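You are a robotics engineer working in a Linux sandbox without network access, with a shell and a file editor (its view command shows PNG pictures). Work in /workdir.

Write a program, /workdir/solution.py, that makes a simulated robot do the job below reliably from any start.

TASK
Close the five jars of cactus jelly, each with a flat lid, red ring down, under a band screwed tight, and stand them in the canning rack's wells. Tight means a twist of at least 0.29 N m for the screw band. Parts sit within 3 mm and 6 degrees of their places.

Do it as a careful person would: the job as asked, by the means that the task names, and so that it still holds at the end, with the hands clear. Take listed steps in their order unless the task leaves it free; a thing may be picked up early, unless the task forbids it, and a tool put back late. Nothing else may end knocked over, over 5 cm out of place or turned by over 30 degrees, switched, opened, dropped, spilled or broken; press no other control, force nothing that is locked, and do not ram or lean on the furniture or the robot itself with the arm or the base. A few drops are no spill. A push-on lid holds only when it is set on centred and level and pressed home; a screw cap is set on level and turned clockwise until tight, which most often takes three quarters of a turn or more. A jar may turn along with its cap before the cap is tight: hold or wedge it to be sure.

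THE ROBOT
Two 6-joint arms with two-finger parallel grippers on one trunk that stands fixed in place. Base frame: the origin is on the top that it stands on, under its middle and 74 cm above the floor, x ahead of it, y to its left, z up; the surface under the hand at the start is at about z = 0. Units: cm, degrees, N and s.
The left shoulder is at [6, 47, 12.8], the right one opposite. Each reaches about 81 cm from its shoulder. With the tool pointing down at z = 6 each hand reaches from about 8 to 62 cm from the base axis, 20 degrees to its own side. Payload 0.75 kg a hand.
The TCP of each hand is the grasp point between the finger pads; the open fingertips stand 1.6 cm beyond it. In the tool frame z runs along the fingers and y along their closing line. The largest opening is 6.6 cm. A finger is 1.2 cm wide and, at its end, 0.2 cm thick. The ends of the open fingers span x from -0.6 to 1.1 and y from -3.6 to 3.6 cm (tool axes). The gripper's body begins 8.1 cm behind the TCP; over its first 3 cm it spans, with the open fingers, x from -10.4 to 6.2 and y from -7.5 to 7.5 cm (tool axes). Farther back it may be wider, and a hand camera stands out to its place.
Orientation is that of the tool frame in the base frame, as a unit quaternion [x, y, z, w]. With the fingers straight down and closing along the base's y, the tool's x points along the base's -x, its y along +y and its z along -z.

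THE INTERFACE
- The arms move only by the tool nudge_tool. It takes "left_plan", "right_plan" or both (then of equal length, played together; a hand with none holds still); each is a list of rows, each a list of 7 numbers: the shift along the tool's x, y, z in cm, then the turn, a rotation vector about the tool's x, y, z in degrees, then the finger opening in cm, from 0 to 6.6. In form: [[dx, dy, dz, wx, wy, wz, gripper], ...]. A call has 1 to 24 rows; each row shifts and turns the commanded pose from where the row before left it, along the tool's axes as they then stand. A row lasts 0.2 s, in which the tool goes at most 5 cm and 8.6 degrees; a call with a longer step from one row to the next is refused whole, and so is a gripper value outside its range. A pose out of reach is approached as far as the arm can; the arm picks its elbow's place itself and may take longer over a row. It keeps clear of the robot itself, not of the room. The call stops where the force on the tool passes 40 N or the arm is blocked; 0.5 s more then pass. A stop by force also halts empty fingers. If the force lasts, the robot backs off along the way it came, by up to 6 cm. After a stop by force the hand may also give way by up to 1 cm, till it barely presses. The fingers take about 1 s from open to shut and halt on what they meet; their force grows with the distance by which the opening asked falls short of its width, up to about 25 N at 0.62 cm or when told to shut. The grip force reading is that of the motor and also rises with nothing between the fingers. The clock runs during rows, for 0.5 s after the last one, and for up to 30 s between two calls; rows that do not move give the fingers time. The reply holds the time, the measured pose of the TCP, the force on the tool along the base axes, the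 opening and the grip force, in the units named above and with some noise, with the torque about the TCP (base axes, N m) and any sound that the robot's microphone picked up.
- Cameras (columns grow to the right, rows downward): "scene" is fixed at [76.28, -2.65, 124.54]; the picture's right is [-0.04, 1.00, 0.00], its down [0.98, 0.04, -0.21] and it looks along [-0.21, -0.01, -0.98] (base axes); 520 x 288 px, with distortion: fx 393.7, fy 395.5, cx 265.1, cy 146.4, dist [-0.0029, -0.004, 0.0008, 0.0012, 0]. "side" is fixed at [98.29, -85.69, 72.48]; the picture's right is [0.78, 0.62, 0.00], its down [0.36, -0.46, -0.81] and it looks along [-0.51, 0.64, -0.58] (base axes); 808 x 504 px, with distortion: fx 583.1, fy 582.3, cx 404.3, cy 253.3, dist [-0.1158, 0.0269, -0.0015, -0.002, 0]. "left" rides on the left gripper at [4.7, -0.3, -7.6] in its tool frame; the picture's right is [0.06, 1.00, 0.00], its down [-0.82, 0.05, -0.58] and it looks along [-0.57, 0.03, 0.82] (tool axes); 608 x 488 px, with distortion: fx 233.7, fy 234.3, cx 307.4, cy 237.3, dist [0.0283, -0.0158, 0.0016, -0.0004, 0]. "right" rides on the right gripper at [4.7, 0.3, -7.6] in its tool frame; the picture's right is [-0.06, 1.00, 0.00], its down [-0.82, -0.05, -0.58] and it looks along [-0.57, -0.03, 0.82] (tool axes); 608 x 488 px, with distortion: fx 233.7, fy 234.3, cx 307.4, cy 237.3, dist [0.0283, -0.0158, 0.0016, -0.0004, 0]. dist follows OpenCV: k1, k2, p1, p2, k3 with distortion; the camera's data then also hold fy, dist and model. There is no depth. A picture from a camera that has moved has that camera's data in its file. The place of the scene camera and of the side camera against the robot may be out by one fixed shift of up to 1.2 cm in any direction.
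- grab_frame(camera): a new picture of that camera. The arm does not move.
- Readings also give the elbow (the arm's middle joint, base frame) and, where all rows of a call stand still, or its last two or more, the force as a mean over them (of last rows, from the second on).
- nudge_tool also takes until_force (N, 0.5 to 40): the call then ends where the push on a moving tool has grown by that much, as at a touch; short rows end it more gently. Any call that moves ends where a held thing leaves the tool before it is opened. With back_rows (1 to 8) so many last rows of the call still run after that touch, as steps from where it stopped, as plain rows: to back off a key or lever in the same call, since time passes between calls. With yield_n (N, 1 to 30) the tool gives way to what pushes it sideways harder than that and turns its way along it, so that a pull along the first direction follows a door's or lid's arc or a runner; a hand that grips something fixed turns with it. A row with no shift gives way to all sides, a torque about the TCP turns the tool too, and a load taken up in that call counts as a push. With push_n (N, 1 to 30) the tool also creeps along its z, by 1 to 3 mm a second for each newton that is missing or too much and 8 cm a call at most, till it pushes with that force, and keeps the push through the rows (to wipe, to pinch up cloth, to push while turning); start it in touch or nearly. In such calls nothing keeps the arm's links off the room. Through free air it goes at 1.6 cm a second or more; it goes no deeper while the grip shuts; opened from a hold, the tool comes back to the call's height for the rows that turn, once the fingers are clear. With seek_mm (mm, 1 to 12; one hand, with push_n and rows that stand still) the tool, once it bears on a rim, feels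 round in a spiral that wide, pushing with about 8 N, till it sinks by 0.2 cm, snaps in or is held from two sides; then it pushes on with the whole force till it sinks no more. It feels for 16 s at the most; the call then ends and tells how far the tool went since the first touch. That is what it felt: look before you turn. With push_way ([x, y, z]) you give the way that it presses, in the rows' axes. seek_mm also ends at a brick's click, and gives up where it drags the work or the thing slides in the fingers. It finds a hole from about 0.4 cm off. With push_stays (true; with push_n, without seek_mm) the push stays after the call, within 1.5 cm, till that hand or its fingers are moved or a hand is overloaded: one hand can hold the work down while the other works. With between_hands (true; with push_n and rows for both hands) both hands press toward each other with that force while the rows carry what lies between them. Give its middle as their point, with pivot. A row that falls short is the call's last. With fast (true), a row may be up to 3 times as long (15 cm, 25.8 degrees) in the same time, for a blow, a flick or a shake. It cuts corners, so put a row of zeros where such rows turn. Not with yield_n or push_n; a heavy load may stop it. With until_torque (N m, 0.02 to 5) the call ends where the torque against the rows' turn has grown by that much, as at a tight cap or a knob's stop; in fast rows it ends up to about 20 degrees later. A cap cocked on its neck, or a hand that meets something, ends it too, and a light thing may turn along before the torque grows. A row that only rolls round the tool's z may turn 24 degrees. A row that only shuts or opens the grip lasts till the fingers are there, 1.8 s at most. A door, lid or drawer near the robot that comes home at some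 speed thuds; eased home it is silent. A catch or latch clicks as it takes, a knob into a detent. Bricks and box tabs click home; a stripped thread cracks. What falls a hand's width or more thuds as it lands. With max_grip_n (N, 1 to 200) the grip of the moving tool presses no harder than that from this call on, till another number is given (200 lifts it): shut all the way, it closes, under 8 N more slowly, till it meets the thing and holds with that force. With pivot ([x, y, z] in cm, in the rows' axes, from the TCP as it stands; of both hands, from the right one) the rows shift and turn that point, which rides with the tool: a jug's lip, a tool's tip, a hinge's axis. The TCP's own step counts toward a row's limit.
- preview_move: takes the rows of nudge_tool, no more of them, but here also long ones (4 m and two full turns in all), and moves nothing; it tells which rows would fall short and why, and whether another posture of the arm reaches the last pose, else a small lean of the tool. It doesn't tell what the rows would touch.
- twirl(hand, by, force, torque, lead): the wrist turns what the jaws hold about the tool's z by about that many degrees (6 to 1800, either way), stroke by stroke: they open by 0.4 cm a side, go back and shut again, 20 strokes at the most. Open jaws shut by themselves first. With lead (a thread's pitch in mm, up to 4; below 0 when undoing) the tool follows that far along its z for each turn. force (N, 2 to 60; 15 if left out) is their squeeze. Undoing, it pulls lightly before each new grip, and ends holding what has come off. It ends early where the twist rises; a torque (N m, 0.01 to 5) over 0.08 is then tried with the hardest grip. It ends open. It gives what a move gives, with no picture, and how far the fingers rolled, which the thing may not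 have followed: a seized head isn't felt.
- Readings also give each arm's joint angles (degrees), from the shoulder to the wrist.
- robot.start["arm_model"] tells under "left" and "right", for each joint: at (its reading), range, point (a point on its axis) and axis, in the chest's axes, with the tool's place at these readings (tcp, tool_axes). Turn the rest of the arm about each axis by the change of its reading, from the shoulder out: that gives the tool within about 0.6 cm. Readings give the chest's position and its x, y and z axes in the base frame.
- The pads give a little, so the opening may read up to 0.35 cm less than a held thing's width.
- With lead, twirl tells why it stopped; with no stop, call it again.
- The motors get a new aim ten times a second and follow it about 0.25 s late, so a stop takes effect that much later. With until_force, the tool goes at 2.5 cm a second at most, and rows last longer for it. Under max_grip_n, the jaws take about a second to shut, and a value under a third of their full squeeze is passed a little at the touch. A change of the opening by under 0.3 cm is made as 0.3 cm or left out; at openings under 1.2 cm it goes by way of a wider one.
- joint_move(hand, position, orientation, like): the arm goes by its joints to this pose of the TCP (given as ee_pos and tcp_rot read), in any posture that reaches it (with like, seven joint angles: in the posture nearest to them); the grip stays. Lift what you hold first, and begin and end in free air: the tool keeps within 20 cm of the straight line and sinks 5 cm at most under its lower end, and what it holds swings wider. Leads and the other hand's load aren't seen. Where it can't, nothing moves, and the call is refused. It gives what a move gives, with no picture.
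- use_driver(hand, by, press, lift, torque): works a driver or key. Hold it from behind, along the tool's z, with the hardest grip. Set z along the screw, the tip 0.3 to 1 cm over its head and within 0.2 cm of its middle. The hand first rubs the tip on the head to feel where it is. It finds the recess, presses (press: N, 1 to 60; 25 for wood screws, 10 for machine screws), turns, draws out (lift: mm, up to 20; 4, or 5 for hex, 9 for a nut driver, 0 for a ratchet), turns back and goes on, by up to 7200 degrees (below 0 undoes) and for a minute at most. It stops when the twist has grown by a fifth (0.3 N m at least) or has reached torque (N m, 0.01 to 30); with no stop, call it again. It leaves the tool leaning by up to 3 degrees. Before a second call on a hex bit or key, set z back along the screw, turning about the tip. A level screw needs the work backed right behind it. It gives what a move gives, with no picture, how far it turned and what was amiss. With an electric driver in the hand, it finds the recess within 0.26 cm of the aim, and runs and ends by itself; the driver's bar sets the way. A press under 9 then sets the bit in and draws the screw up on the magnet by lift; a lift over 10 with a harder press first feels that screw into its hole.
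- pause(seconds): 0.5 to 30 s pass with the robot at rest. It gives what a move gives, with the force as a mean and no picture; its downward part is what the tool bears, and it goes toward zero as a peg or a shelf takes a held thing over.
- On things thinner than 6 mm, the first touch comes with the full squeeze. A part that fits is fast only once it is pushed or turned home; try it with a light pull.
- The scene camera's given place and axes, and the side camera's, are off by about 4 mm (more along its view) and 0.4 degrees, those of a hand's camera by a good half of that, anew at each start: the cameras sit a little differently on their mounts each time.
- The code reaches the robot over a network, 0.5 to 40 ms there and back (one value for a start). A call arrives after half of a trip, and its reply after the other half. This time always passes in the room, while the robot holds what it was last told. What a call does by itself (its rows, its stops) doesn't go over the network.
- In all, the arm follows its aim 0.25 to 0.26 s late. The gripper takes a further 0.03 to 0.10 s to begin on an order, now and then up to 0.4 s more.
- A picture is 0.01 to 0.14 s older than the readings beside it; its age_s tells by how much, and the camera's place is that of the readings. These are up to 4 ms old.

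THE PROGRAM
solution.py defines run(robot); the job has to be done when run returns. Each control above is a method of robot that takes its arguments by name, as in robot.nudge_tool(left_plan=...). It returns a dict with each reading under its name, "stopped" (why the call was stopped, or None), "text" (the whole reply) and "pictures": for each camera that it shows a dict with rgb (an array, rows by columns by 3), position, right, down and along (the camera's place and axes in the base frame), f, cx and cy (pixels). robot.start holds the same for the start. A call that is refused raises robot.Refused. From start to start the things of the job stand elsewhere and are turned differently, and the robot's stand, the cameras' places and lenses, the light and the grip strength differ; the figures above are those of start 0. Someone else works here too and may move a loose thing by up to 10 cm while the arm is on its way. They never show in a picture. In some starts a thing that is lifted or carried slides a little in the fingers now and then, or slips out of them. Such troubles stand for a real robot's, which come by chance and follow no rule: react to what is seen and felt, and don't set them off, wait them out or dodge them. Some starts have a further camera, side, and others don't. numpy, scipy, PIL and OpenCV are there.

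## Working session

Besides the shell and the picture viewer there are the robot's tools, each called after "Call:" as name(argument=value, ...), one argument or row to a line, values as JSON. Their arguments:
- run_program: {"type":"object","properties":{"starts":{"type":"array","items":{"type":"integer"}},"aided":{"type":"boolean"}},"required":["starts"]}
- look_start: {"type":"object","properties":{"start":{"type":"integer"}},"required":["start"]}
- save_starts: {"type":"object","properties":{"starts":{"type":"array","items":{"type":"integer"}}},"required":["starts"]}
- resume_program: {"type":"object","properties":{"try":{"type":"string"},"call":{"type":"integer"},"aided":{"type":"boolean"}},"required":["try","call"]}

Start 0 reads:
t: 0.0
left_ee_pos: [34.84, 23.1, 23.98]
left_tcp_rot: [0.003, 1.0, 0.007, -0.008]
left_contact_force: [-0.2, 0.6, 0.1]
left_ft_torque: [0.0, -0.03, 0.01]
left_gripper_width: 6.6
left_finger_force: 0.0
left_joint angles: [39.7, 3.8, 0.0, 83.2, 0.0, 94.2, 39.3]
left_elbow: [12.1, 42.0, 42.3]
right_ee_pos: [32.72, -12.77, 20.81]
right_tcp_rot: [-0.003, 1.0, -0.009, -0.007]
right_contact_force: [-0.8, 0.1, -0.3]
right_ft_torque: [-0.08, -0.01, -0.02]
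right_gripper_width: 6.6
right_finger_force: 0.1
right_joint angles: [52.0, 15.7, 0.0, 72.9, 0.0, 92.6, 51.6]
right_elbow: [14.49, -36.11, 40.1]
chest position: [0.01, 0.02, 12.79]
chest axes: [[1.0, 0.0, 0.0], [0.0, 1.0, 0.0], [0.0, 0.0, 1.0]]
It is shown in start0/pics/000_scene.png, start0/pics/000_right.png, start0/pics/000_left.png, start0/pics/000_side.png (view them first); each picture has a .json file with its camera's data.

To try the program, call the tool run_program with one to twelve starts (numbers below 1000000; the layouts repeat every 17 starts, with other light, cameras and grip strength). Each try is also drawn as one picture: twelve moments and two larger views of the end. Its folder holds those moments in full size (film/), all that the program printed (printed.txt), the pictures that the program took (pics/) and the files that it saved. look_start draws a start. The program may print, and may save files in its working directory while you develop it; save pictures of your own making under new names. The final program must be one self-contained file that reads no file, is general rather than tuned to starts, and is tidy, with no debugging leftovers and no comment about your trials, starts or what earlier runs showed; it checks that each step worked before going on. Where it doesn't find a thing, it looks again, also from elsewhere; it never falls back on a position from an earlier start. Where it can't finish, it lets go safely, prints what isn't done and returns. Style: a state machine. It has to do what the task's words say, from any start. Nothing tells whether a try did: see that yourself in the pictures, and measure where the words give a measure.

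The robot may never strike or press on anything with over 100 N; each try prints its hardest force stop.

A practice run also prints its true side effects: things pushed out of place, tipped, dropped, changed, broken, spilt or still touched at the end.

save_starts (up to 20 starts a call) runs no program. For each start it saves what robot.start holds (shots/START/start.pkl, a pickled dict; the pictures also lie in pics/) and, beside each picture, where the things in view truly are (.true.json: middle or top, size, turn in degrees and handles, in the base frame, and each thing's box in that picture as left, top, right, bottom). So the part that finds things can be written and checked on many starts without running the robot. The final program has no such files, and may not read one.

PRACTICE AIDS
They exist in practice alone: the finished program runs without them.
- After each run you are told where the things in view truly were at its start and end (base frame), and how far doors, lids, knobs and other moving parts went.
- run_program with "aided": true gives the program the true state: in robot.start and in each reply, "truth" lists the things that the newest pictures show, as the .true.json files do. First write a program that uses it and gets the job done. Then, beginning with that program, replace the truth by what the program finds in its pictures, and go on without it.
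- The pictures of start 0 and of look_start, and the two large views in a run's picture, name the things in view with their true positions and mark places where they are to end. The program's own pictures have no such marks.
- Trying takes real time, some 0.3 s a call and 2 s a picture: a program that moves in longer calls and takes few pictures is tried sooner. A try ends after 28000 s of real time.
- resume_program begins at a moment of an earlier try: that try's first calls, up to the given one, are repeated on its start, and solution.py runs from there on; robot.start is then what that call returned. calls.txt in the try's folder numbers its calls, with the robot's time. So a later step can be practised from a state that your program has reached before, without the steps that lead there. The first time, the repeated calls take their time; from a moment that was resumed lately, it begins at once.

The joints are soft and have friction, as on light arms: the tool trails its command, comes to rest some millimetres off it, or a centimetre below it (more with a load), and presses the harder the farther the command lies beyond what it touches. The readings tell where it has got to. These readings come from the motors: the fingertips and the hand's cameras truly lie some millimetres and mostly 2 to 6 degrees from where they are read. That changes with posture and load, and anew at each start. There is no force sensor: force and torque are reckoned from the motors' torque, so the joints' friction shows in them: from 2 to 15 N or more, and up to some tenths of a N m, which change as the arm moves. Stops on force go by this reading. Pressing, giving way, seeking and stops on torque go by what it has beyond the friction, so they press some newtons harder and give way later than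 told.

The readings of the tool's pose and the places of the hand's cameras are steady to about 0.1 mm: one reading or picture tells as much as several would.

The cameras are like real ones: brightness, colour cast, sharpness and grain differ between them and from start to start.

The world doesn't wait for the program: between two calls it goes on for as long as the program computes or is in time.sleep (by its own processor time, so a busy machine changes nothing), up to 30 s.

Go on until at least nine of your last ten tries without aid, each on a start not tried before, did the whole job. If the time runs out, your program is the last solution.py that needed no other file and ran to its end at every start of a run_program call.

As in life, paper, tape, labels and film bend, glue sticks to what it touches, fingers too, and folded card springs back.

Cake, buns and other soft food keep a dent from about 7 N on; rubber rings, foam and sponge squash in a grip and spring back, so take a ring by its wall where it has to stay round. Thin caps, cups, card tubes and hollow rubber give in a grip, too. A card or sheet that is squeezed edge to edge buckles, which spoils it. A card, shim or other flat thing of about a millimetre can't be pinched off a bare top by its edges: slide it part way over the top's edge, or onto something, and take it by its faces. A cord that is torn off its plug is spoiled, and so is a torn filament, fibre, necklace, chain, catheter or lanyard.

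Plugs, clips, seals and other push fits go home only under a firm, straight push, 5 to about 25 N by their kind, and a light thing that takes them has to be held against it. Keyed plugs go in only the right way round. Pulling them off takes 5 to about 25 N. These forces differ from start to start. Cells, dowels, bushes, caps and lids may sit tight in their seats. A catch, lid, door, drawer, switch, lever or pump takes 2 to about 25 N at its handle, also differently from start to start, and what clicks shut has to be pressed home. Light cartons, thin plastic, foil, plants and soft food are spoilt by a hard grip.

```bash
cd /workdir; ls -laR . | head -50; nproc; free -g; python3 -c "import numpy, scipy, cv2, PIL; print(numpy.__version__, scipy.__version__, cv2.__version__)"; python3 --version; pip list 2>/dev/null
```

```text
.:
total 16
drwxr-xr-x  4 agent agent 4096 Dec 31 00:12 .
drwxr-xr-x 22 root  root  4096 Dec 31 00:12 ..
drwxr-xr-x  2 agent agent 4096 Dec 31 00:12 pics
drwxr-xr-x  3 agent agent 4096 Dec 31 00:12 start0

./pics:
total 8
drwxr-xr-x 2 agent agent 4096 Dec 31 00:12 .
drwxr-xr-x 4 agent agent 4096 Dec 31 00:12 ..

./start0:
total 12
drwxr-xr-x 3 agent agent 4096 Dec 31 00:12 .
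drwxr-xr-x 4 agent agent 4096 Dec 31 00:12 ..
drwxr-xr-x 2 agent agent 4096 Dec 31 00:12 pics

./start0/pics:
total 1804
drwxr-xr-x 2 agent agent   4096 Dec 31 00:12 .
drwxr-xr-x 3 agent agent   4096 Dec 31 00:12 ..
-rw-r--r-- 1 agent agent    271 Jan  1  1970 000_left.json
-rw-r--r-- 1 agent agent 462555 Jan  1  1970 000_left.png
-rw-r--r-- 1 agent agent    276 Jan  1  1970 000_right.json
-rw-r--r-- 1 agent agent 442649 Jan  1  1970 000_right.png
-rw-r--r-- 1 agent agent    272 Jan  1  1970 000_scene.json
-rw-r--r-- 1 agent agent 231907 Jan  1  1970 000_scene.png
-rw-r--r-- 1 agent agent    273 Jan  1  1970 000_side.json
-rw-r--r-- 1 agent agent 677570 Jan  1  1970 000_side.png
2
               total        used        free      shared  buff/cache   available
Mem:               3           0           3           0           0           3
Swap:              0           0           0
2.3.5 1.16.1 4.12.0
Python 3.13.15
```

View /workdir/start0/pics/000_scene.png

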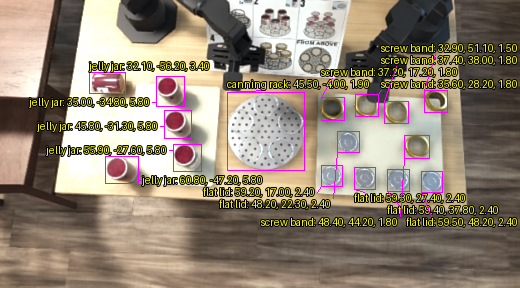

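View /workdir/start0/pics/000_side.png

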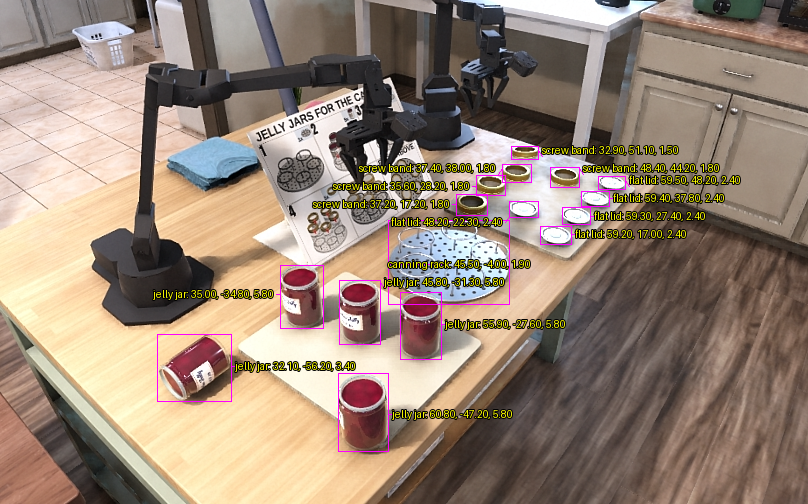

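View /workdir/start0/pics/000_left.png

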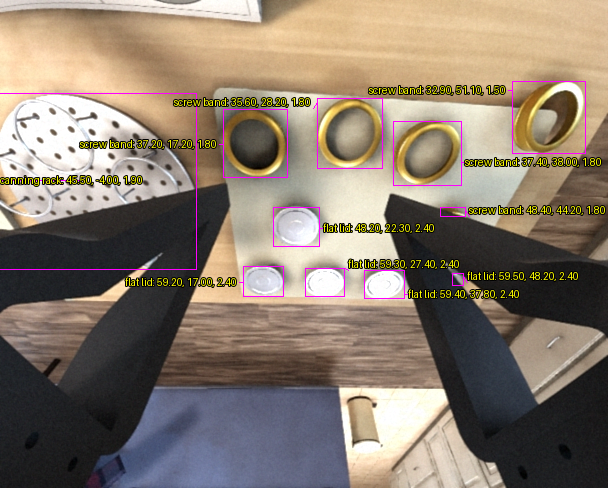

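View /workdir/start0/pics/000_right.png

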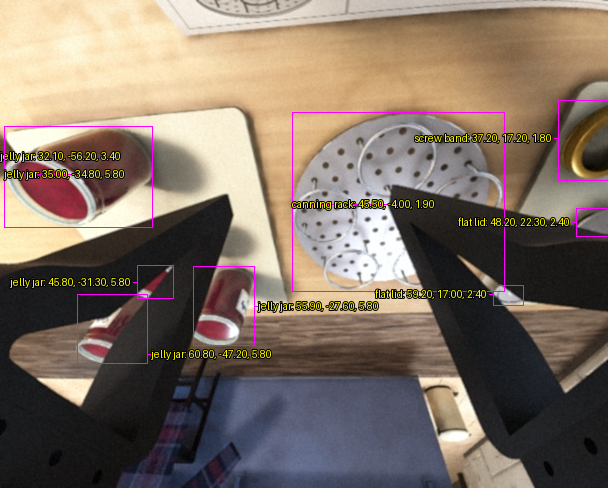

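Call:
save_starts(
  starts=[0,1,2,3,4,5,6,7,8,9,10,11,12,13,14,15,16],
)

```text
shots/0: start.pkl, pics/000_scene.true.json, pics/000_right.true.json, pics/000_left.true.json, pics/000_side.true.json
shots/1: start.pkl, pics/000_scene.true.json, pics/000_right.true.json, pics/000_left.true.json, pics/000_side.true.json
shots/2: start.pkl, pics/000_scene.true.json, pics/000_right.true.json, pics/000_left.true.json, pics/000_side.true.json
shots/3: start.pkl, pics/000_scene.true.json, pics/000_right.true.json, pics/000_left.true.json, pics/000_side.true.json
shots/4: start.pkl, pics/000_scene.true.json, pics/000_right.true.json, pics/000_left.true.json, pics/000_side.true.json
shots/5: start.pkl, pics/000_scene.true.json, pics/000_right.true.json, pics/000_left.true.json, pics/000_side.true.json
shots/6: start.pkl, pics/000_scene.true.json, pics/000_right.true.json, pics/000_left.true.json, pics/000_side.true.json
shots/7: start.pkl, pics/000_scene.true.json, pics/000_right.true.json, pics/000_left.true.json, pics/000_side.true.json
shots/8: start.pkl, pics/000_scene.true.json, pics/000_right.true.json, pics/000_left.true.json, pics/000_side.true.json
shots/9: start.pkl, pics/000_scene.true.json, pics/000_right.true.json, pics/000_left.true.json, pics/000_side.true.json
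shots/10: start.pkl, pics/000_scene.true.json, pics/000_right.true.json, pics/000_left.true.json, pics/000_side.true.json
shots/11: start.pkl, pics/000_scene.true.json, pics/000_right.true.json, pics/000_left.true.json, pics/000_side.true.json
shots/12: start.pkl, pics/000_scene.true.json, pics/000_right.true.json, pics/000_left.true.json, pics/000_side.true.json
shots/13: start.pkl, pics/000_scene.true.json, pics/000_right.true.json, pics/000_left.true.json, pics/000_side.true.json
shots/14: start.pkl, pics/000_scene.true.json, pics/000_right.true.json, pics/000_left.true.json, pics/000_side.true.json
shots/15: start.pkl, pics/000_scene.true.json, pics/000_right.true.json, pics/000_left.true.json, pics/000_side.true.json
shots/16: start.pkl, pics/000_scene.true.json, pics/000_right.true.json, pics/000_left.true.json, pics/000_side.true.json
```

```bash
cd /workdir; cat start0/pics/*.json; ls shots/0 shots/0/pics
```

```text
{"position": [30.14, 22.84, 31.64], "right": [-0.0545, 0.9984, 0.015], "down": [0.826, 0.0366, 0.5625], "along": [0.5611, 0.043, -0.8266], "f": 233.7, "cx": 307.4, "cy": 237.3, "fy": 234.3, "dist": [0.0283, -0.0158, 0.0016, -0.0004, 0], "model": "radial", "age_s": 0.017}{"position": [28.02, -12.52, 28.42], "right": [0.053, 0.9985, -0.0167], "down": [0.8249, -0.0344, 0.5642], "along": [0.5627, -0.0437, -0.8255], "f": 233.7, "cx": 307.4, "cy": 237.3, "fy": 234.3, "dist": [0.0283, -0.0158, 0.0016, -0.0004, 0], "model": "radial", "age_s": 0.034}{"position": [76.28, -2.65, 124.54], "right": [-0.0425, 0.9991, 0.0], "down": [0.9772, 0.0416, -0.2082], "along": [-0.208, -0.0088, -0.9781], "f": 393.7, "cx": 265.1, "cy": 146.4, "fy": 395.5, "dist": [-0.0029, -0.004, 0.0008, 0.0012, 0], "model": "radial", "age_s": 0.02}{"position": [98.29, -85.69, 72.48], "right":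 [0.7828, 0.6223, 0.0], "down": [0.3622, -0.4556, -0.8131], "along": [-0.506, 0.6365, -0.5821], "f": 583.1, "cx": 404.3, "cy": 253.3, "fy": 582.3, "dist": [-0.1158, 0.0269, -0.0015, -0.002, 0], "model": "radial", "age_s": 0.025}shots/0:
pics
start.pkl

shots/0/pics:
000_left.json
000_left.png
000_left.true.json
000_right.json
000_right.png
000_right.true.json
000_scene.json
000_scene.png
000_scene.true.json
000_side.json
000_side.png
000_side.true.json
```

```bash
cd /workdir; cat shots/0/pics/000_scene.true.json; echo; python3 -c "
import pickle,pprint
d=pickle.load(open('shots/0/start.pkl','rb'))
for k,v in d.items():
    if k=='pictures':
        for c,p in v.items(): print(c,{a:(b.shape if a=='rgb' else b) for a,b in p.items()})
    else: print(k, ':', v)
"
```

```text
{"time_s": 0.0, "things": [{"name": "canning rack", "centre": [45.5, -4.0, 1.9], "size": [24.8, 24.8, 3.8], "yaw": 92.0, "tilt": 0, "foot_top_z": [0.0, 3.8], "box": [227, 92, 304, 170]}, {"name": "jelly jar", "centre": [60.8, -47.2, 5.8], "size": [6.8, 6.8, 9.6], "yaw": -63.0, "tilt": 0, "foot_top_z": [1.0, 10.6], "box": [105, 156, 138, 183]}, {"name": "flat lid", "centre": [59.2, 17.0, 2.4], "size": [6.7, 6.7, 0.4], "yaw": 89.0, "tilt": 0, "foot_top_z": [2.2, 2.6], "box": [321, 165, 342, 186]}, {"name": "jelly jar", "centre": [55.9, -27.6, 5.8], "size": [6.8, 6.8, 9.6], "yaw": 163.0, "tilt": 0, "foot_top_z": [1.0, 10.6], "box": [173, 144, 201, 171]}, {"name": "flat lid", "centre": [59.3, 27.4, 2.4], "size": [6.7, 6.7, 0.4], "yaw": 89.0, "tilt": 0, "foot_top_z": [2.2, 2.6], "box": [354, 167, 375, 189]}, {"name": "jelly jar", "centre": [45.8, -31.3, 5.8], "size": [6.8, 6.8, 9.6], "yaw": 0.0, "tilt": 0, "foot_top_z": [1.0, 10.6], "box": [164, 110, 191, 138]}, {"name": "flat lid", "centre": [59.4, 37.8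, 2.4], "size": [6.7, 6.7, 0.4], "yaw": 89.0, "tilt": 0, "foot_top_z": [2.2, 2.6], "box": [387, 169, 409, 191]}, {"name": "jelly jar", "centre": [32.1, -56.2, 3.4], "size": [6.8, 6.8, 9.6], "yaw": 2.0, "tilt": 90, "foot_top_z": [-0.5, 7.3], "box": [89, 72, 125, 93]}, {"name": "flat lid", "centre": [59.5, 48.2, 2.4], "size": [6.7, 6.7, 0.4], "yaw": 89.0, "tilt": 0, "foot_top_z": [2.2, 2.6], "box": [421, 171, 442, 192]}, {"name": "jelly jar", "centre": [35.0, -34.8, 5.8], "size": [6.8, 6.8, 9.6], "yaw": -8.0, "tilt": 0, "foot_top_z": [1.0, 10.6], "box": [156, 76, 184, 106]}, {"name": "flat lid", "centre": [48.2, 22.3, 2.4], "size": [6.7, 6.7, 0.4], "yaw": 89.0, "tilt": 0, "foot_top_z": [2.2, 2.6], "box": [337, 131, 359, 152]}, {"name": "screw band", "centre": [37.2, 17.2, 1.8], "size": [7.4, 7.4, 1.6], "yaw": 89.0, "tilt": 0, "foot_top_z": [1.0, 2.7], "box": [321, 97, 344, 120]}, {"name": "screw band", "centre": [35.6, 28.2, 1.8], "size": [7.4, 7.4, 1.6], "yaw": -80.0, "tilt": 0, "foot_top_z": [1.0, 2.7], "box": [355, 94, 378, 116]}, {"name": "screw band", "centre": [37.4, 38.0, 1.8], "size": [7.4, 7.4, 1.6], "yaw": 89.0, "tilt": 0, "foot_top_z": [1.0, 2.7], "box": [384, 101, 408, 123]}, {"name": "screw band", "centre": [32.9, 51.1, 1.5], "size": [7.4, 7.4, 1.6], "yaw": 91.0, "tilt": 12, "foot_top_z": [-0.3, 3.4], "box": [424, 90, 447, 112]}, {"name": "screw band", "centre": [48.4, 44.2, 1.8], "size": [7.4, 7.4, 1.6], "yaw": 45.0, "tilt": 0, "foot_top_z": [1.0, 2.7], "box": [404, 135, 429, 158]}]}
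stopped : None
text : t: 0.0
left_ee_pos: [34.84, 23.1, 23.98]
left_tcp_rot: [0.003, 1.0, 0.007, -0.008]
left_contact_force: [-0.2, 0.6, 0.1]
left_ft_torque: [0.0, -0.03, 0.01]
left_gripper_width: 6.6
left_finger_force: 0.0
left_joint angles: [39.7, 3.8, 0.0, 83.2, 0.0, 94.2, 39.3]
left_elbow: [12.1, 42.0, 42.3]
right_ee_pos: [32.72, -12.77, 20.81]
right_tcp_rot: [-0.003, 1.0, -0.009, -0.007]
right_contact_force: [-0.8, 0.1, -0.3]
right_ft_torque: [-0.08, -0.01, -0.02]
right_gripper_width: 6.6
right_finger_force: 0.1
right_joint angles: [52.0, 15.7, 0.0, 72.9, 0.0, 92.6, 51.6]
right_elbow: [14.49, -36.11, 40.1]
chest position: [0.01, 0.02, 12.79]
chest axes: [[1.0, 0.0, 0.0], [0.0, 1.0, 0.0], [0.0, 0.0, 1.0]]
t : 0.0
left_ee_pos : [34.84, 23.1, 23.98]
left_tcp_rot : [0.003, 1.0, 0.007, -0.008]
left_contact_force : [-0.2, 0.6, 0.1]
left_ft_torque : [0.0, -0.03, 0.01]
left_gripper_width : 6.6
left_finger_force : 0.0
left_joint angles : [39.7, 3.8, 0.0, 83.2, 0.0, 94.2, 39.3]
left_elbow : [12.1, 42.0, 42.3]
right_ee_pos : [32.72, -12.77, 20.81]
right_tcp_rot : [-0.003, 1.0, -0.009, -0.007]
right_contact_force : [-0.8, 0.1, -0.3]
right_ft_torque : [-0.08, -0.01, -0.02]
right_gripper_width : 6.6
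right_finger_force : 0.1
right_joint angles : [52.0, 15.7, 0.0, 72.9, 0.0, 92.6, 51.6]
right_elbow : [14.49, -36.11, 40.1]
chest position : [0.01, 0.02, 12.79]
chest axes : [[1.0, 0.0, 0.0], [0.0, 1.0, 0.0], [0.0, 0.0, 1.0]]
scene {'position': array([ 76.28,  -2.65, 124.54]), 'right': array([-0.0425,  0.9991,  0.    ]), 'down': array([ 0.9772,  0.0416, -0.2082]), 'along': array([-0.208 , -0.0088, -0.9781]), 'f': 393.7, 'cx': 265.1, 'cy': 146.4, 'fy': 395.5, 'dist': array([-0.0029, -0.004 ,  0.0008,  0.0012,  0.    ]), 'model': 'radial', 'age_s': 0.02, 'rgb': (288, 520, 3)}
right {'position': array([ 28.02, -12.52,  28.42]), 'right': array([ 0.053 ,  0.9985, -0.0167]), 'down': array([ 0.8249, -0.0344,  0.5642]), 'along': array([ 0.5627, -0.0437, -0.8255]), 'f': 233.7, 'cx': 307.4, 'cy': 237.3, 'fy': 234.3, 'dist': array([ 0.0283, -0.0158,  0.0016, -0.0004,  0.    ]), 'model': 'radial', 'age_s': 0.034, 'rgb': (488, 608, 3)}
left {'position': array([30.14, 22.84, 31.64]), 'right': array([-0.0545,  0.9984,  0.015 ]), 'down': array([0.826 , 0.0366, 0.5625]), 'along': array([ 0.5611,  0.043 , -0.8266]), 'f': 233.7, 'cx': 307.4, 'cy': 237.3, 'fy': 234.3, 'dist': array([ 0.0283, -0.0158,  0.0016, -0.0004,  0.    ]), 'model': 'radial', 'age_s': 0.017, 'rgb': (488, 608, 3)}
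side {'position': array([ 98.29, -85.69,  72.48]), 'right': array([0.7828, 0.6223, 0.    ]), 'down': array([ 0.3622, -0.4556, -0.8131]), 'along': array([-0.506 ,  0.6365, -0.5821]), 'f': 583.1, 'cx': 404.3, 'cy': 253.3, 'fy': 582.3, 'dist': array([-0.1158,  0.0269, -0.0015, -0.002 ,  0.    ]), 'model': 'radial', 'age_s': 0.025, 'rgb': (504, 808, 3)}
arm_model : {'left': {'at': [39.65, 3.75, 0.0, 83.2, 0.01, 94.25, 39.33], 'range': [[-175.0, 175.0], [-104.0, 70.0], [0.0, 0.0], [2.0, 178.0], [-175.0, 175.0], [-105.0, 126.0], [-175.0, 175.0]], 'point': [[6.0, 47.0, -4.8], [6.0, 47.0, 0.0], [6.0, 47.0, 0.0], [12.09, 41.95, 29.55], [27.46, 29.21, 30.61], [35.15, 22.84, 31.15], [34.98, 22.98, 20.67]], 'axis': [[0.0, 0.0, -1.0], [0.6381, 0.7699, 0.0], [0.0, 0.0, 0.0], [0.6381, 0.7699, 0.0], [-0.7688, 0.6372, -0.0532], [0.6381, 0.7699, -0.0002], [0.0162, -0.0132, 0.9998]], 'slides': [False, False, False, False, False, False, False], 'tcp': [34.84, 23.1, 11.18], 'tool_axes': [[-0.9999, 0.0047, 0.0155], [0.0049, 0.9999, 0.0131], [-0.0154, 0.0132, -0.9998]]}, 'right': {'at': [52.0, 15.69, 0.0, 72.93, 0.05, 92.64, 51.55], 'range': [[-175.0, 175.0], [-104.0, 70.0], [0.0, 0.0], [2.0, 178.0], [-175.0, 175.0], [-105.0, 126.0], [-175.0, 175.0]], 'point': [[6.0, -47.0, -4.8], [6.0, -47.0, 0.0], [6.0, -47.0, 0.0], [14.53, -36.09, 27.27], [26.84, -20.33, 27.75], [32.99, -12.45, 27.99], [32.84, -12.63, 17.52]], 'axis': [[0.0, 0.0, 1.0], [-0.788, 0.6157, 0.0], [0.0, 0.0, 0.0], [-0.788, 0.6157, 0.0], [0.6155, 0.7878, 0.0239], [-0.788, 0.6156, 0.0009], [-0.0143, -0.0169, -0.9998]], 'slides': [False, False, False, False, False, False, False], 'tcp': [32.71, -12.79, 8.02], 'tool_axes': [[-0.9999, -0.0069, 0.0136], [-0.0072, 0.9998, -0.0168], [-0.0135, -0.0169, -0.9998]]}}
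```

```bash
cd /workdir; mkdir -p w; python3 -c "
import cv2,numpy as np
ims=[cv2.imread(f'shots/{i}/pics/000_scene.png') for i in range(17)]
print([i.shape for i in ims])
ims=[cv2.resize(i,(520,288)) for i in ims]
ims.append(ims[0]*0)
rows=[np.hstack(ims[i:i+3]) for i in range(0,18,3)]
cv2.imwrite('w/a.png',np.vstack(rows[:3]))
cv2.imwrite('w/b.png',np.vstack(rows[3:]))
"
```

```text
[(288, 520, 3), (288, 520, 3), (288, 520, 3), (288, 520, 3), (288, 520, 3), (288, 520, 3), (288, 520, 3), (288, 520, 3), (288, 520, 3), (288, 520, 3), (288, 520, 3), (288, 520, 3), (288, 520, 3), (288, 520, 3), (288, 520, 3), (288, 520, 3), (288, 520, 3)]
```

View /workdir/w/a.png

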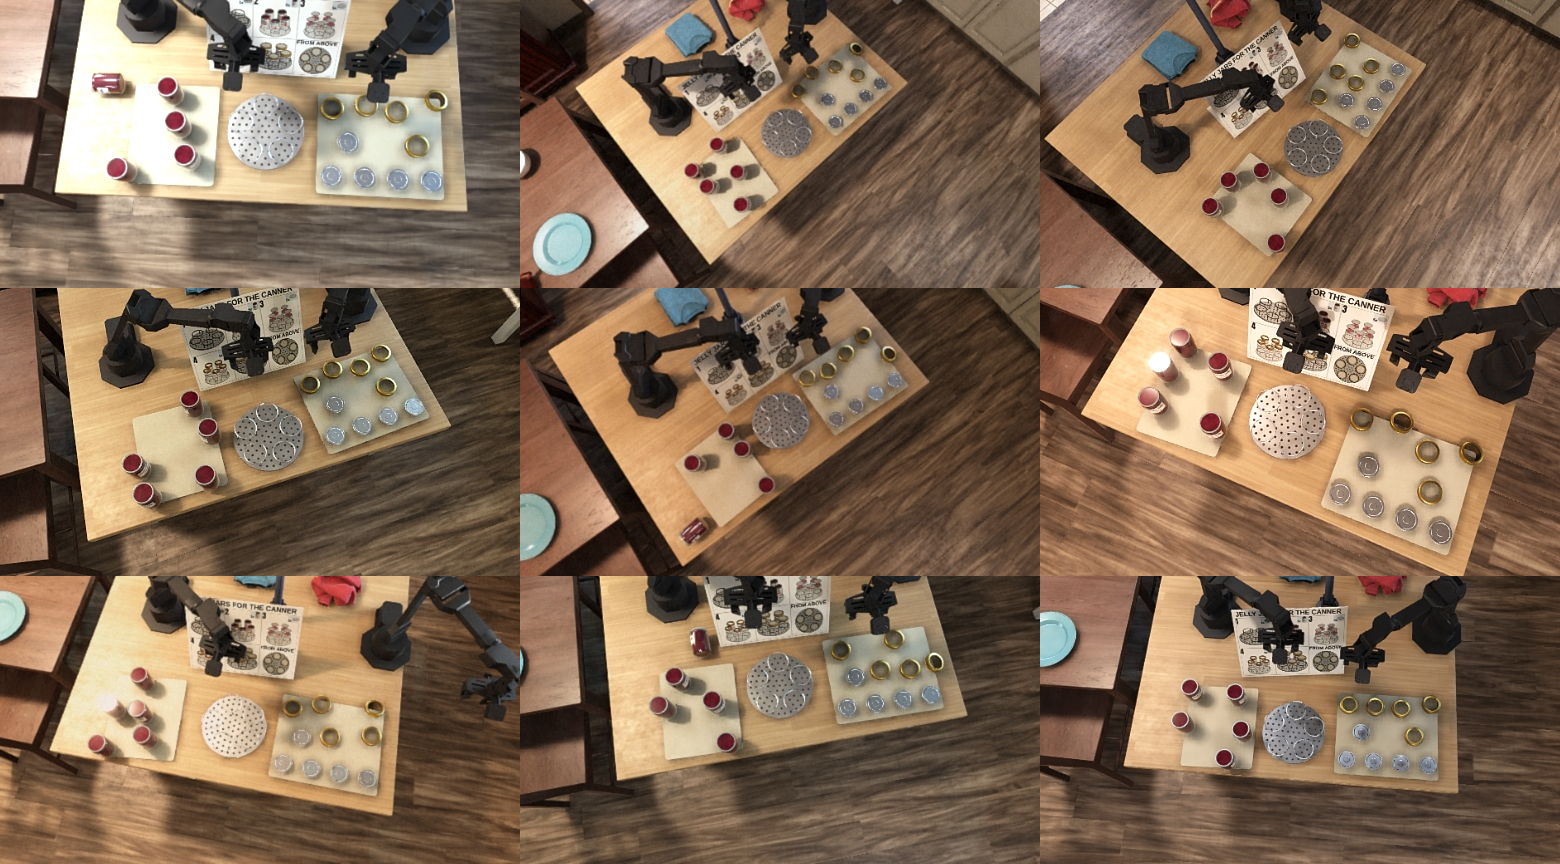

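View /workdir/w/b.png

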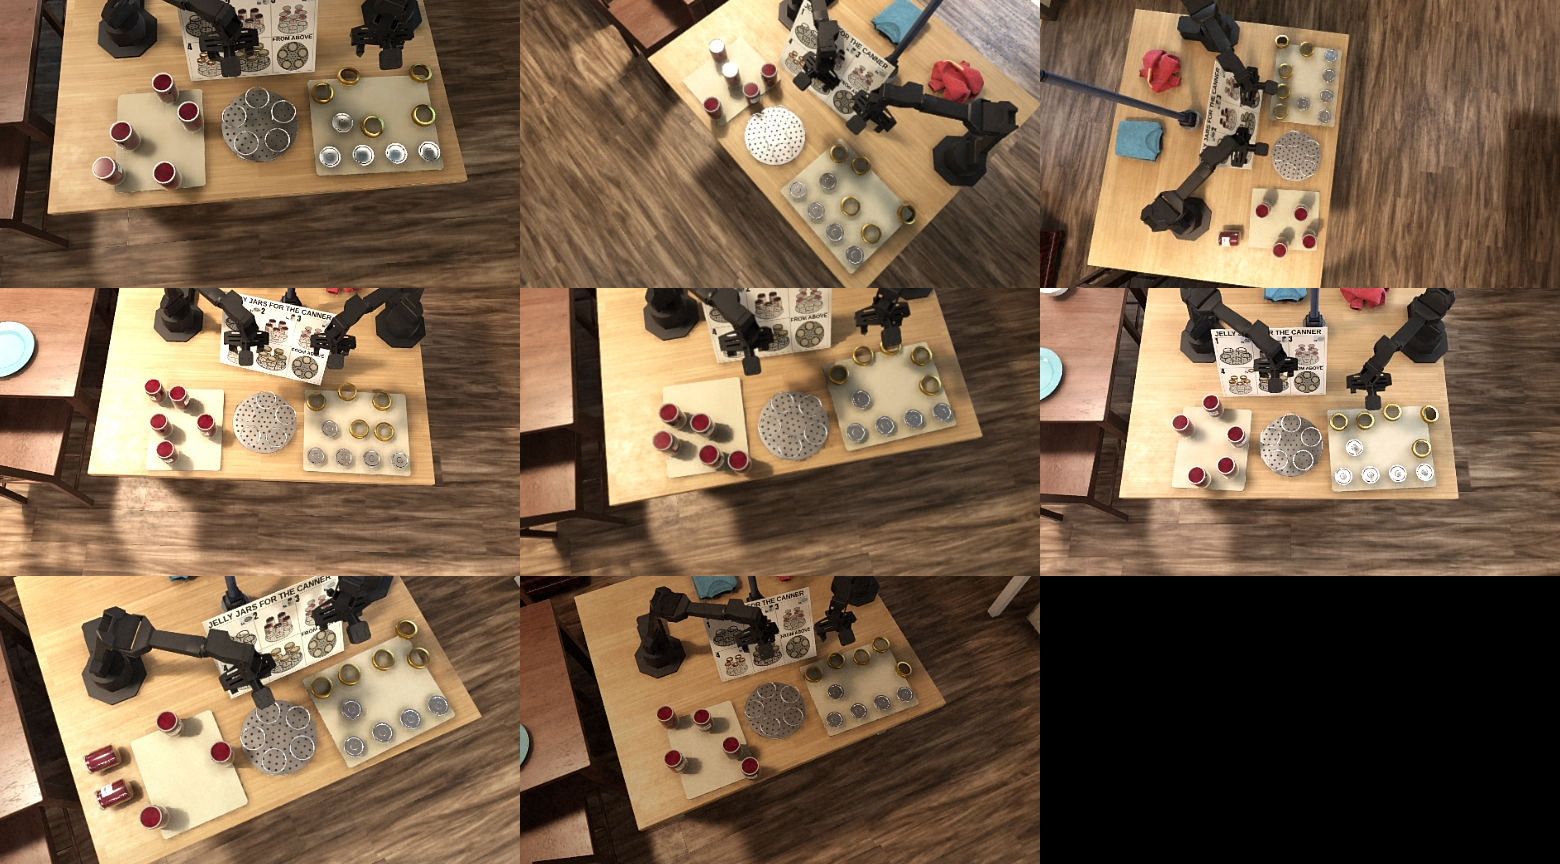

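```bash
cd /workdir; python3 -c "
import json,glob
for i in range(17):
    T={}
    for f in glob.glob(f'shots/{i}/pics/*.true.json'):
        for t in json.load(open(f))['things']:
            T[(t['name'],tuple(t['centre']))]=t
    print('--',i)
    for n in sorted(set(k[0] for k in T)):
        L=[t for k,t in T.items() if k[0]==n]
        print(' ',n,L[0]['size'],' '.join('(%g,%g,%g%s)'%(*t['centre'],' T%d'%t['tilt'] if t['tilt'] else '') for t in L), L[0]['yaw'] if 'rack' in n else '')
"
```

```text
-- 0
  canning rack [24.8, 24.8, 3.8] (45.5,-4,1.9) 92.0
  flat lid [6.7, 6.7, 0.4] (59.2,17,2.4) (59.3,27.4,2.4) (59.4,37.8,2.4) (59.5,48.2,2.4) (48.2,22.3,2.4) 
  jelly jar [6.8, 6.8, 9.6] (60.8,-47.2,5.8) (55.9,-27.6,5.8) (45.8,-31.3,5.8) (32.1,-56.2,3.4 T90) (35,-34.8,5.8) 
  screw band [7.4, 7.4, 1.6] (37.2,17.2,1.8) (35.6,28.2,1.8) (37.4,38,1.8) (32.9,51.1,1.5 T12) (48.4,44.2,1.8) 
-- 1
  canning rack [24.8, 24.8, 3.8] (51,-10,1.9) 90.0
  flat lid [6.7, 6.7, 0.4] (63.2,10.9,2.4) (63.4,21.3,2.4) (63.6,31.7,2.4) (63.8,42.1,2.4) (52.3,16.4,2.4) 
  jelly jar [6.8, 6.8, 9.6] (47.8,-53.2,5.8) (63.3,-47.1,5.8) (51.7,-39.6,5.8) (37.9,-53.9,5.8) (36.1,-38.5,5.8) 
  screw band [7.4, 7.4, 1.6] (39.3,8.8,1.8) (36.3,21,1.8) (41.6,32.2,1.8) (42,47.5,1.7 T14) (52.7,37.2,1.8) 
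-- 2
  canning rack [24.8, 24.8, 3.8] (55.5,-9,1.9) 93.0
  flat lid [6.7, 6.7, 0.4] (65.7,12.2,2.4) (65.2,22.6,2.4) (64.7,33,2.4) (64.2,43.4,2.4) (54.5,16.9,2.4) 
  jelly jar [6.8, 6.8, 9.6] (68.1,-48.8,5.8) (58.4,-34.9,5.8) (40.2,-53.3,5.8) (39.1,-41.6,5.8) (46.8,-31.1,5.8) 
  screw band [7.4, 7.4, 1.6] (43.7,11.2,1.8) (43,26.4,1.8) (52.9,26.4,1.8) (39,43.7,1.8) (53.5,37.7,1.8) 
-- 3
  canning rack [24.8, 24.8, 3.8] (52.1,-4.1,1.9) 3.0
  flat lid [6.7, 6.7, 0.4] (59.4,18,2.4) (58.8,28.4,2.4) (58.3,38.8,2.4) (57.7,49.2,2.4) (48.1,22.6,2.4) 
  jelly jar [6.8, 6.8, 9.6] (50.8,-49,5.8) (61.6,-28,5.8) (61.4,-47.4,5.8) (34.2,-26.4,5.8) (46.3,-23.2,5.8) 
  screw band [7.4, 7.4, 1.6] (37.4,16.8,1.8) (34,27.2,1.8) (36.3,37.6,1.8) (32.9,47.8,1.8) (47,43.4,1.8) 
-- 4
  canning rack [24.8, 24.8, 3.8] (48.2,-8.7,1.9) 89.0
  flat lid [6.7, 6.7, 0.4] (62.1,10.5,2.4) (62.5,20.8,2.4) (63,31.2,2.4) (63.4,41.6,2.4) (51.3,16.1,2.4) 
  jelly jar [6.8, 6.8, 9.6] (50.2,-28.9,5.8) (43.3,-47.5,5.8) (67,-29.1,5.8) (64.4,-62.7,3.4 T90) (40.5,-29.8,5.8) 
  screw band [7.4, 7.4, 1.6] (40.1,11.4,1.8) (42.7,20.8,1.8) (41,32.1,1.8) (38.7,43.9,1.8) (52.4,47.4,1.6 T13) 
-- 5
  canning rack [24.8, 24.8, 3.8] (48.9,-11.1,1.9) 87.0
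  flat lid [6.7, 6.7, 0.4] (64,13.1,2.4) (63.6,23.5,2.4) (63.3,33.9,2.4) (63,44.3,2.4) (52.8,17.9,2.4) 
  jelly jar [6.8, 6.8, 9.6] (49.4,-53.8,5.8) (60.7,-30.5,5.8) (60.8,-51.4,5.8) (39.4,-52.1,5.8) (42,-37.1,5.8) 
  screw band [7.4, 7.4, 1.6] (39.4,10.7,1.8) (35.4,22.6,1.7 T14) (41.3,33.2,1.8) (36.4,45.8,1.6 T12) (52.9,37.8,1.8) 
-- 6
  canning rack [24.8, 24.8, 3.8] (50.8,-7.8,1.9) 179.0
  flat lid [6.7, 6.7, 0.4] (61.9,13.1,2.4) (62,23.5,2.4) (62,33.9,2.4) (62,44.3,2.4) (50.9,18.3,2.4) 
  jelly jar [6.8, 6.8, 9.6] (68.5,-52.8,5.8) (62.6,-38.1,5.8) (53.5,-42.6,5.8) (40.4,-45.8,5.8) (53.4,-53.4,5.8) 
  screw band [7.4, 7.4, 1.6] (39.9,13.1,1.8) (36.5,24,1.8) (48.9,28.8,1.8) (34.3,44.5,1.8 T16) (45.5,44.3,1.8) 
-- 7
  canning rack [24.8, 24.8, 3.8] (49.3,-11.5,1.9) 84.0
  flat lid [6.7, 6.7, 0.4] (62.4,11.2,2.4) (62.7,21.6,2.4) (63,32,2.4) (63.3,42.4,2.4) (51.6,16.7,2.4) 
  jelly jar [6.8, 6.8, 9.6] (52.9,-35.5,5.8) (67.9,-33,5.8) (51.3,-53.7,5.8) (42.1,-47.2,5.8) (28.3,-37.9,3.4 T90) 
  screw band [7.4, 7.4, 1.6] (39.5,34.6,1.8) (40.3,13.5,1.8) (50.6,26.4,1.8) (51.4,47.2,1.8 T16) (52.2,37.5,1.8) 
-- 8
  canning rack [24.8, 24.8, 3.8] (54.5,-9.8,1.9) 87.0
  flat lid [6.7, 6.7, 0.4] (63.9,11.5,2.4) (63.8,21.9,2.4) (63.8,32.3,2.4) (63.7,42.7,2.4) (52.8,16.7,2.4) 
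  jelly jar [6.8, 6.8, 9.6] (55.3,-52.2,5.8) (57.1,-29,5.8) (68.3,-33.8,5.8) (42.1,-50.7,5.8) (42.7,-33,5.8) 
  screw band [7.4, 7.4, 1.6] (41.9,11.4,1.8) (41.8,21.8,1.8) (41.8,32.2,1.8) (39.1,44.2,1.8) (52.7,37.5,1.8) 
-- 9
  canning rack [24.8, 24.8, 3.8] (44.7,-3.4,1.9) 91.0
  flat lid [6.7, 6.7, 0.4] (57.7,17.5,2.4) (58,27.9,2.4) (58.3,38.3,2.4) (58.6,48.7,2.4) (46.9,23,2.4) 
  jelly jar [6.8, 6.8, 9.6] (58,-49.3,5.8) (60.8,-32,5.8) (32.1,-32.5,5.8) (47.2,-44.8,5.8) (42.5,-24.7,5.8) 
  screw band [7.4, 7.4, 1.6] (35.7,18.1,1.8) (30.3,27.6,1.8 T16) (48.6,32.6,1.8) (30.9,51.9,1.5 T11) (46.2,49.7,1.8) 
-- 10
  canning rack [24.8, 24.8, 3.8] (54.2,-10.1,1.9) -92.0
  flat lid [6.7, 6.7, 0.4] (62.5,12.6,2.4) (62.7,23,2.4) (62.8,33.4,2.4) (63,43.8,2.4) (51.6,18,2.4) 
  jelly jar [6.8, 6.8, 9.6] (51.4,-40.3,5.8) (66.1,-33.6,5.8) (50.6,-28.2,5.8) (48.5,-52.7,5.8) (39.7,-29.9,5.8) 
  screw band [7.4, 7.4, 1.6] (40.5,12.9,1.8) (37.3,22.1,1.8) (51.7,30.5,1.8) (37.9,46.8,1.7 T14) (53,42.6,1.8) 
-- 11
  canning rack [24.8, 24.8, 3.8] (53.7,-10.9,1.9) 87.0
  flat lid [6.7, 6.7, 0.4] (65.1,10.1,2.4) (65,20.5,2.4) (64.9,30.9,2.4) (64.7,41.3,2.4) (54,15.2,2.4) 
  jelly jar [6.8, 6.8, 9.6] (64.4,-48,5.8) (59.3,-36.6,5.8) (51.9,-53.3,5.8) (27.3,-53,3.4 T90) (41.9,-37.3,5.8) 
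  screw band [7.4, 7.4, 1.6] (43.1,9.8,1.8) (43,20.2,1.8) (42.9,30.6,1.8) (39.1,45.8,1.5 T11) (52.1,43.3,1.8) 
-- 12
  canning rack [24.8, 24.8, 3.8] (50.8,-9.2,1.9) 88.0
  flat lid [6.7, 6.7, 0.4] (64.3,10.4,2.4) (64.5,20.8,2.4) (64.7,31.2,2.4) (64.9,41.6,2.4) (53.4,15.8,2.4) 
  jelly jar [6.8, 6.8, 9.6] (41.2,-51.4,5.8) (54.8,-30.5,5.8) (55,-47.6,5.8) (43.8,-41.7,5.8) (65.5,-44.2,5.8) 
  screw band [7.4, 7.4, 1.6] (42.3,10.8,1.8) (53,27.1,1.8) (37.6,23.2,1.8) (41.3,36.7,1.8) (53.8,36.6,1.8) 
-- 13
  canning rack [24.8, 24.8, 3.8] (57.1,-9.4,1.9) 179.0
  flat lid [6.7, 6.7, 0.4] (64,11,2.4) (63.5,21.4,2.4) (62.9,31.8,2.4) (62.4,42.2,2.4) (52.8,15.6,2.4) 
  jelly jar [6.8, 6.8, 9.6] (53.3,-39.3,5.8) (67.5,-29.2,5.8) (48.1,-49.1,5.8) (64.1,-38.1,5.8) (57,-52,5.8) 
  screw band [7.4, 7.4, 1.6] (42.1,9.9,1.8) (36.5,20.2,1.8) (34.7,31,1.7 T14) (40.4,41,1.8) (51.9,41,1.8) 
-- 14
  canning rack [24.8, 24.8, 3.8] (52.3,-9.3,1.9) 90.0
  flat lid [6.7, 6.7, 0.4] (65,10.9,2.4) (64.5,21.3,2.4) (63.9,31.7,2.4) (63.4,42.1,2.4) (53.8,15.5,2.4) 
  jelly jar [6.8, 6.8, 9.6] (66.2,-43.1,5.8) (38,-39.9,5.8) (62.5,-32.6,5.8) (46.1,-50.8,5.8) (50.7,-29.7,5.8) 
  screw band [7.4, 7.4, 1.6] (43,9.8,1.8) (42.5,20.2,1.8) (38.8,31.3,1.8) (39.7,46.2,1.6 T13) (53.9,41.8,1.8) 
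-- 15
  canning rack [24.8, 24.8, 3.8] (47.9,-4.5,1.9) 91.0
  flat lid [6.7, 6.7, 0.4] (60.5,16,2.4) (60.1,26.4,2.4) (59.6,36.8,2.4) (59.2,47.2,2.4) (49.3,20.7,2.4) 
  jelly jar [6.8, 6.8, 9.6] (31.8,-34.9,5.8) (47,-23.3,5.8) (56.6,-48.6,5.8) (44.9,-58.4,3.4 T90) (33.1,-58.5,3.4 T90) 
  screw band [7.4, 7.4, 1.6] (38.5,15,1.8) (38.1,25.4,1.8) (37.8,38.3,1.8) (30.8,51.1,1.4 T9) (41.9,49.5,1.8) 
-- 16
  canning rack [24.8, 24.8, 3.8] (48.7,-11.3,1.9) 92.0
  flat lid [6.7, 6.7, 0.4] (62.5,8.7,2.4) (62.9,19.1,2.4) (63.3,29.5,2.4) (63.7,39.9,2.4) (51.7,14.3,2.4) 
  jelly jar [6.8, 6.8, 9.6] (55.6,-53.9,5.8) (69.2,-29.4,5.8) (59.1,-32.8,5.8) (37.7,-51.6,5.8) (44.3,-39.1,5.8) 
  screw band [7.4, 7.4, 1.6] (40.5,9.6,1.8) (38.5,21,1.8) (41.1,31.7,1.8) (38.9,42.1,1.8) (53.3,45.3,1.7 T14) 
```

```bash
cd /workdir; python3 -c "
import cv2,numpy as np
a=cv2.imread('shots/0/pics/000_side.png')
cv2.imwrite('w/a.png',cv2.resize(a[90:470,140:660],None,fx=3,fy=3,interpolation=cv2.INTER_CUBIC))
ims=[cv2.imread(f'shots/{i}/pics/000_side.png') for i in range(17)]
print([i.shape for i in ims])
cv2.imwrite('w/b.png',np.vstack([np.hstack(ims[i:i+2]) for i in (1,3,5)]))
"
```

```text
[(504, 808, 3), (504, 808, 3), (504, 808, 3), (504, 808, 3), (504, 808, 3), (504, 808, 3), (504, 808, 3), (504, 808, 3), (504, 808, 3), (504, 808, 3), (504, 808, 3), (504, 808, 3), (504, 808, 3), (504, 808, 3), (504, 808, 3), (504, 808, 3), (504, 808, 3)]
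```

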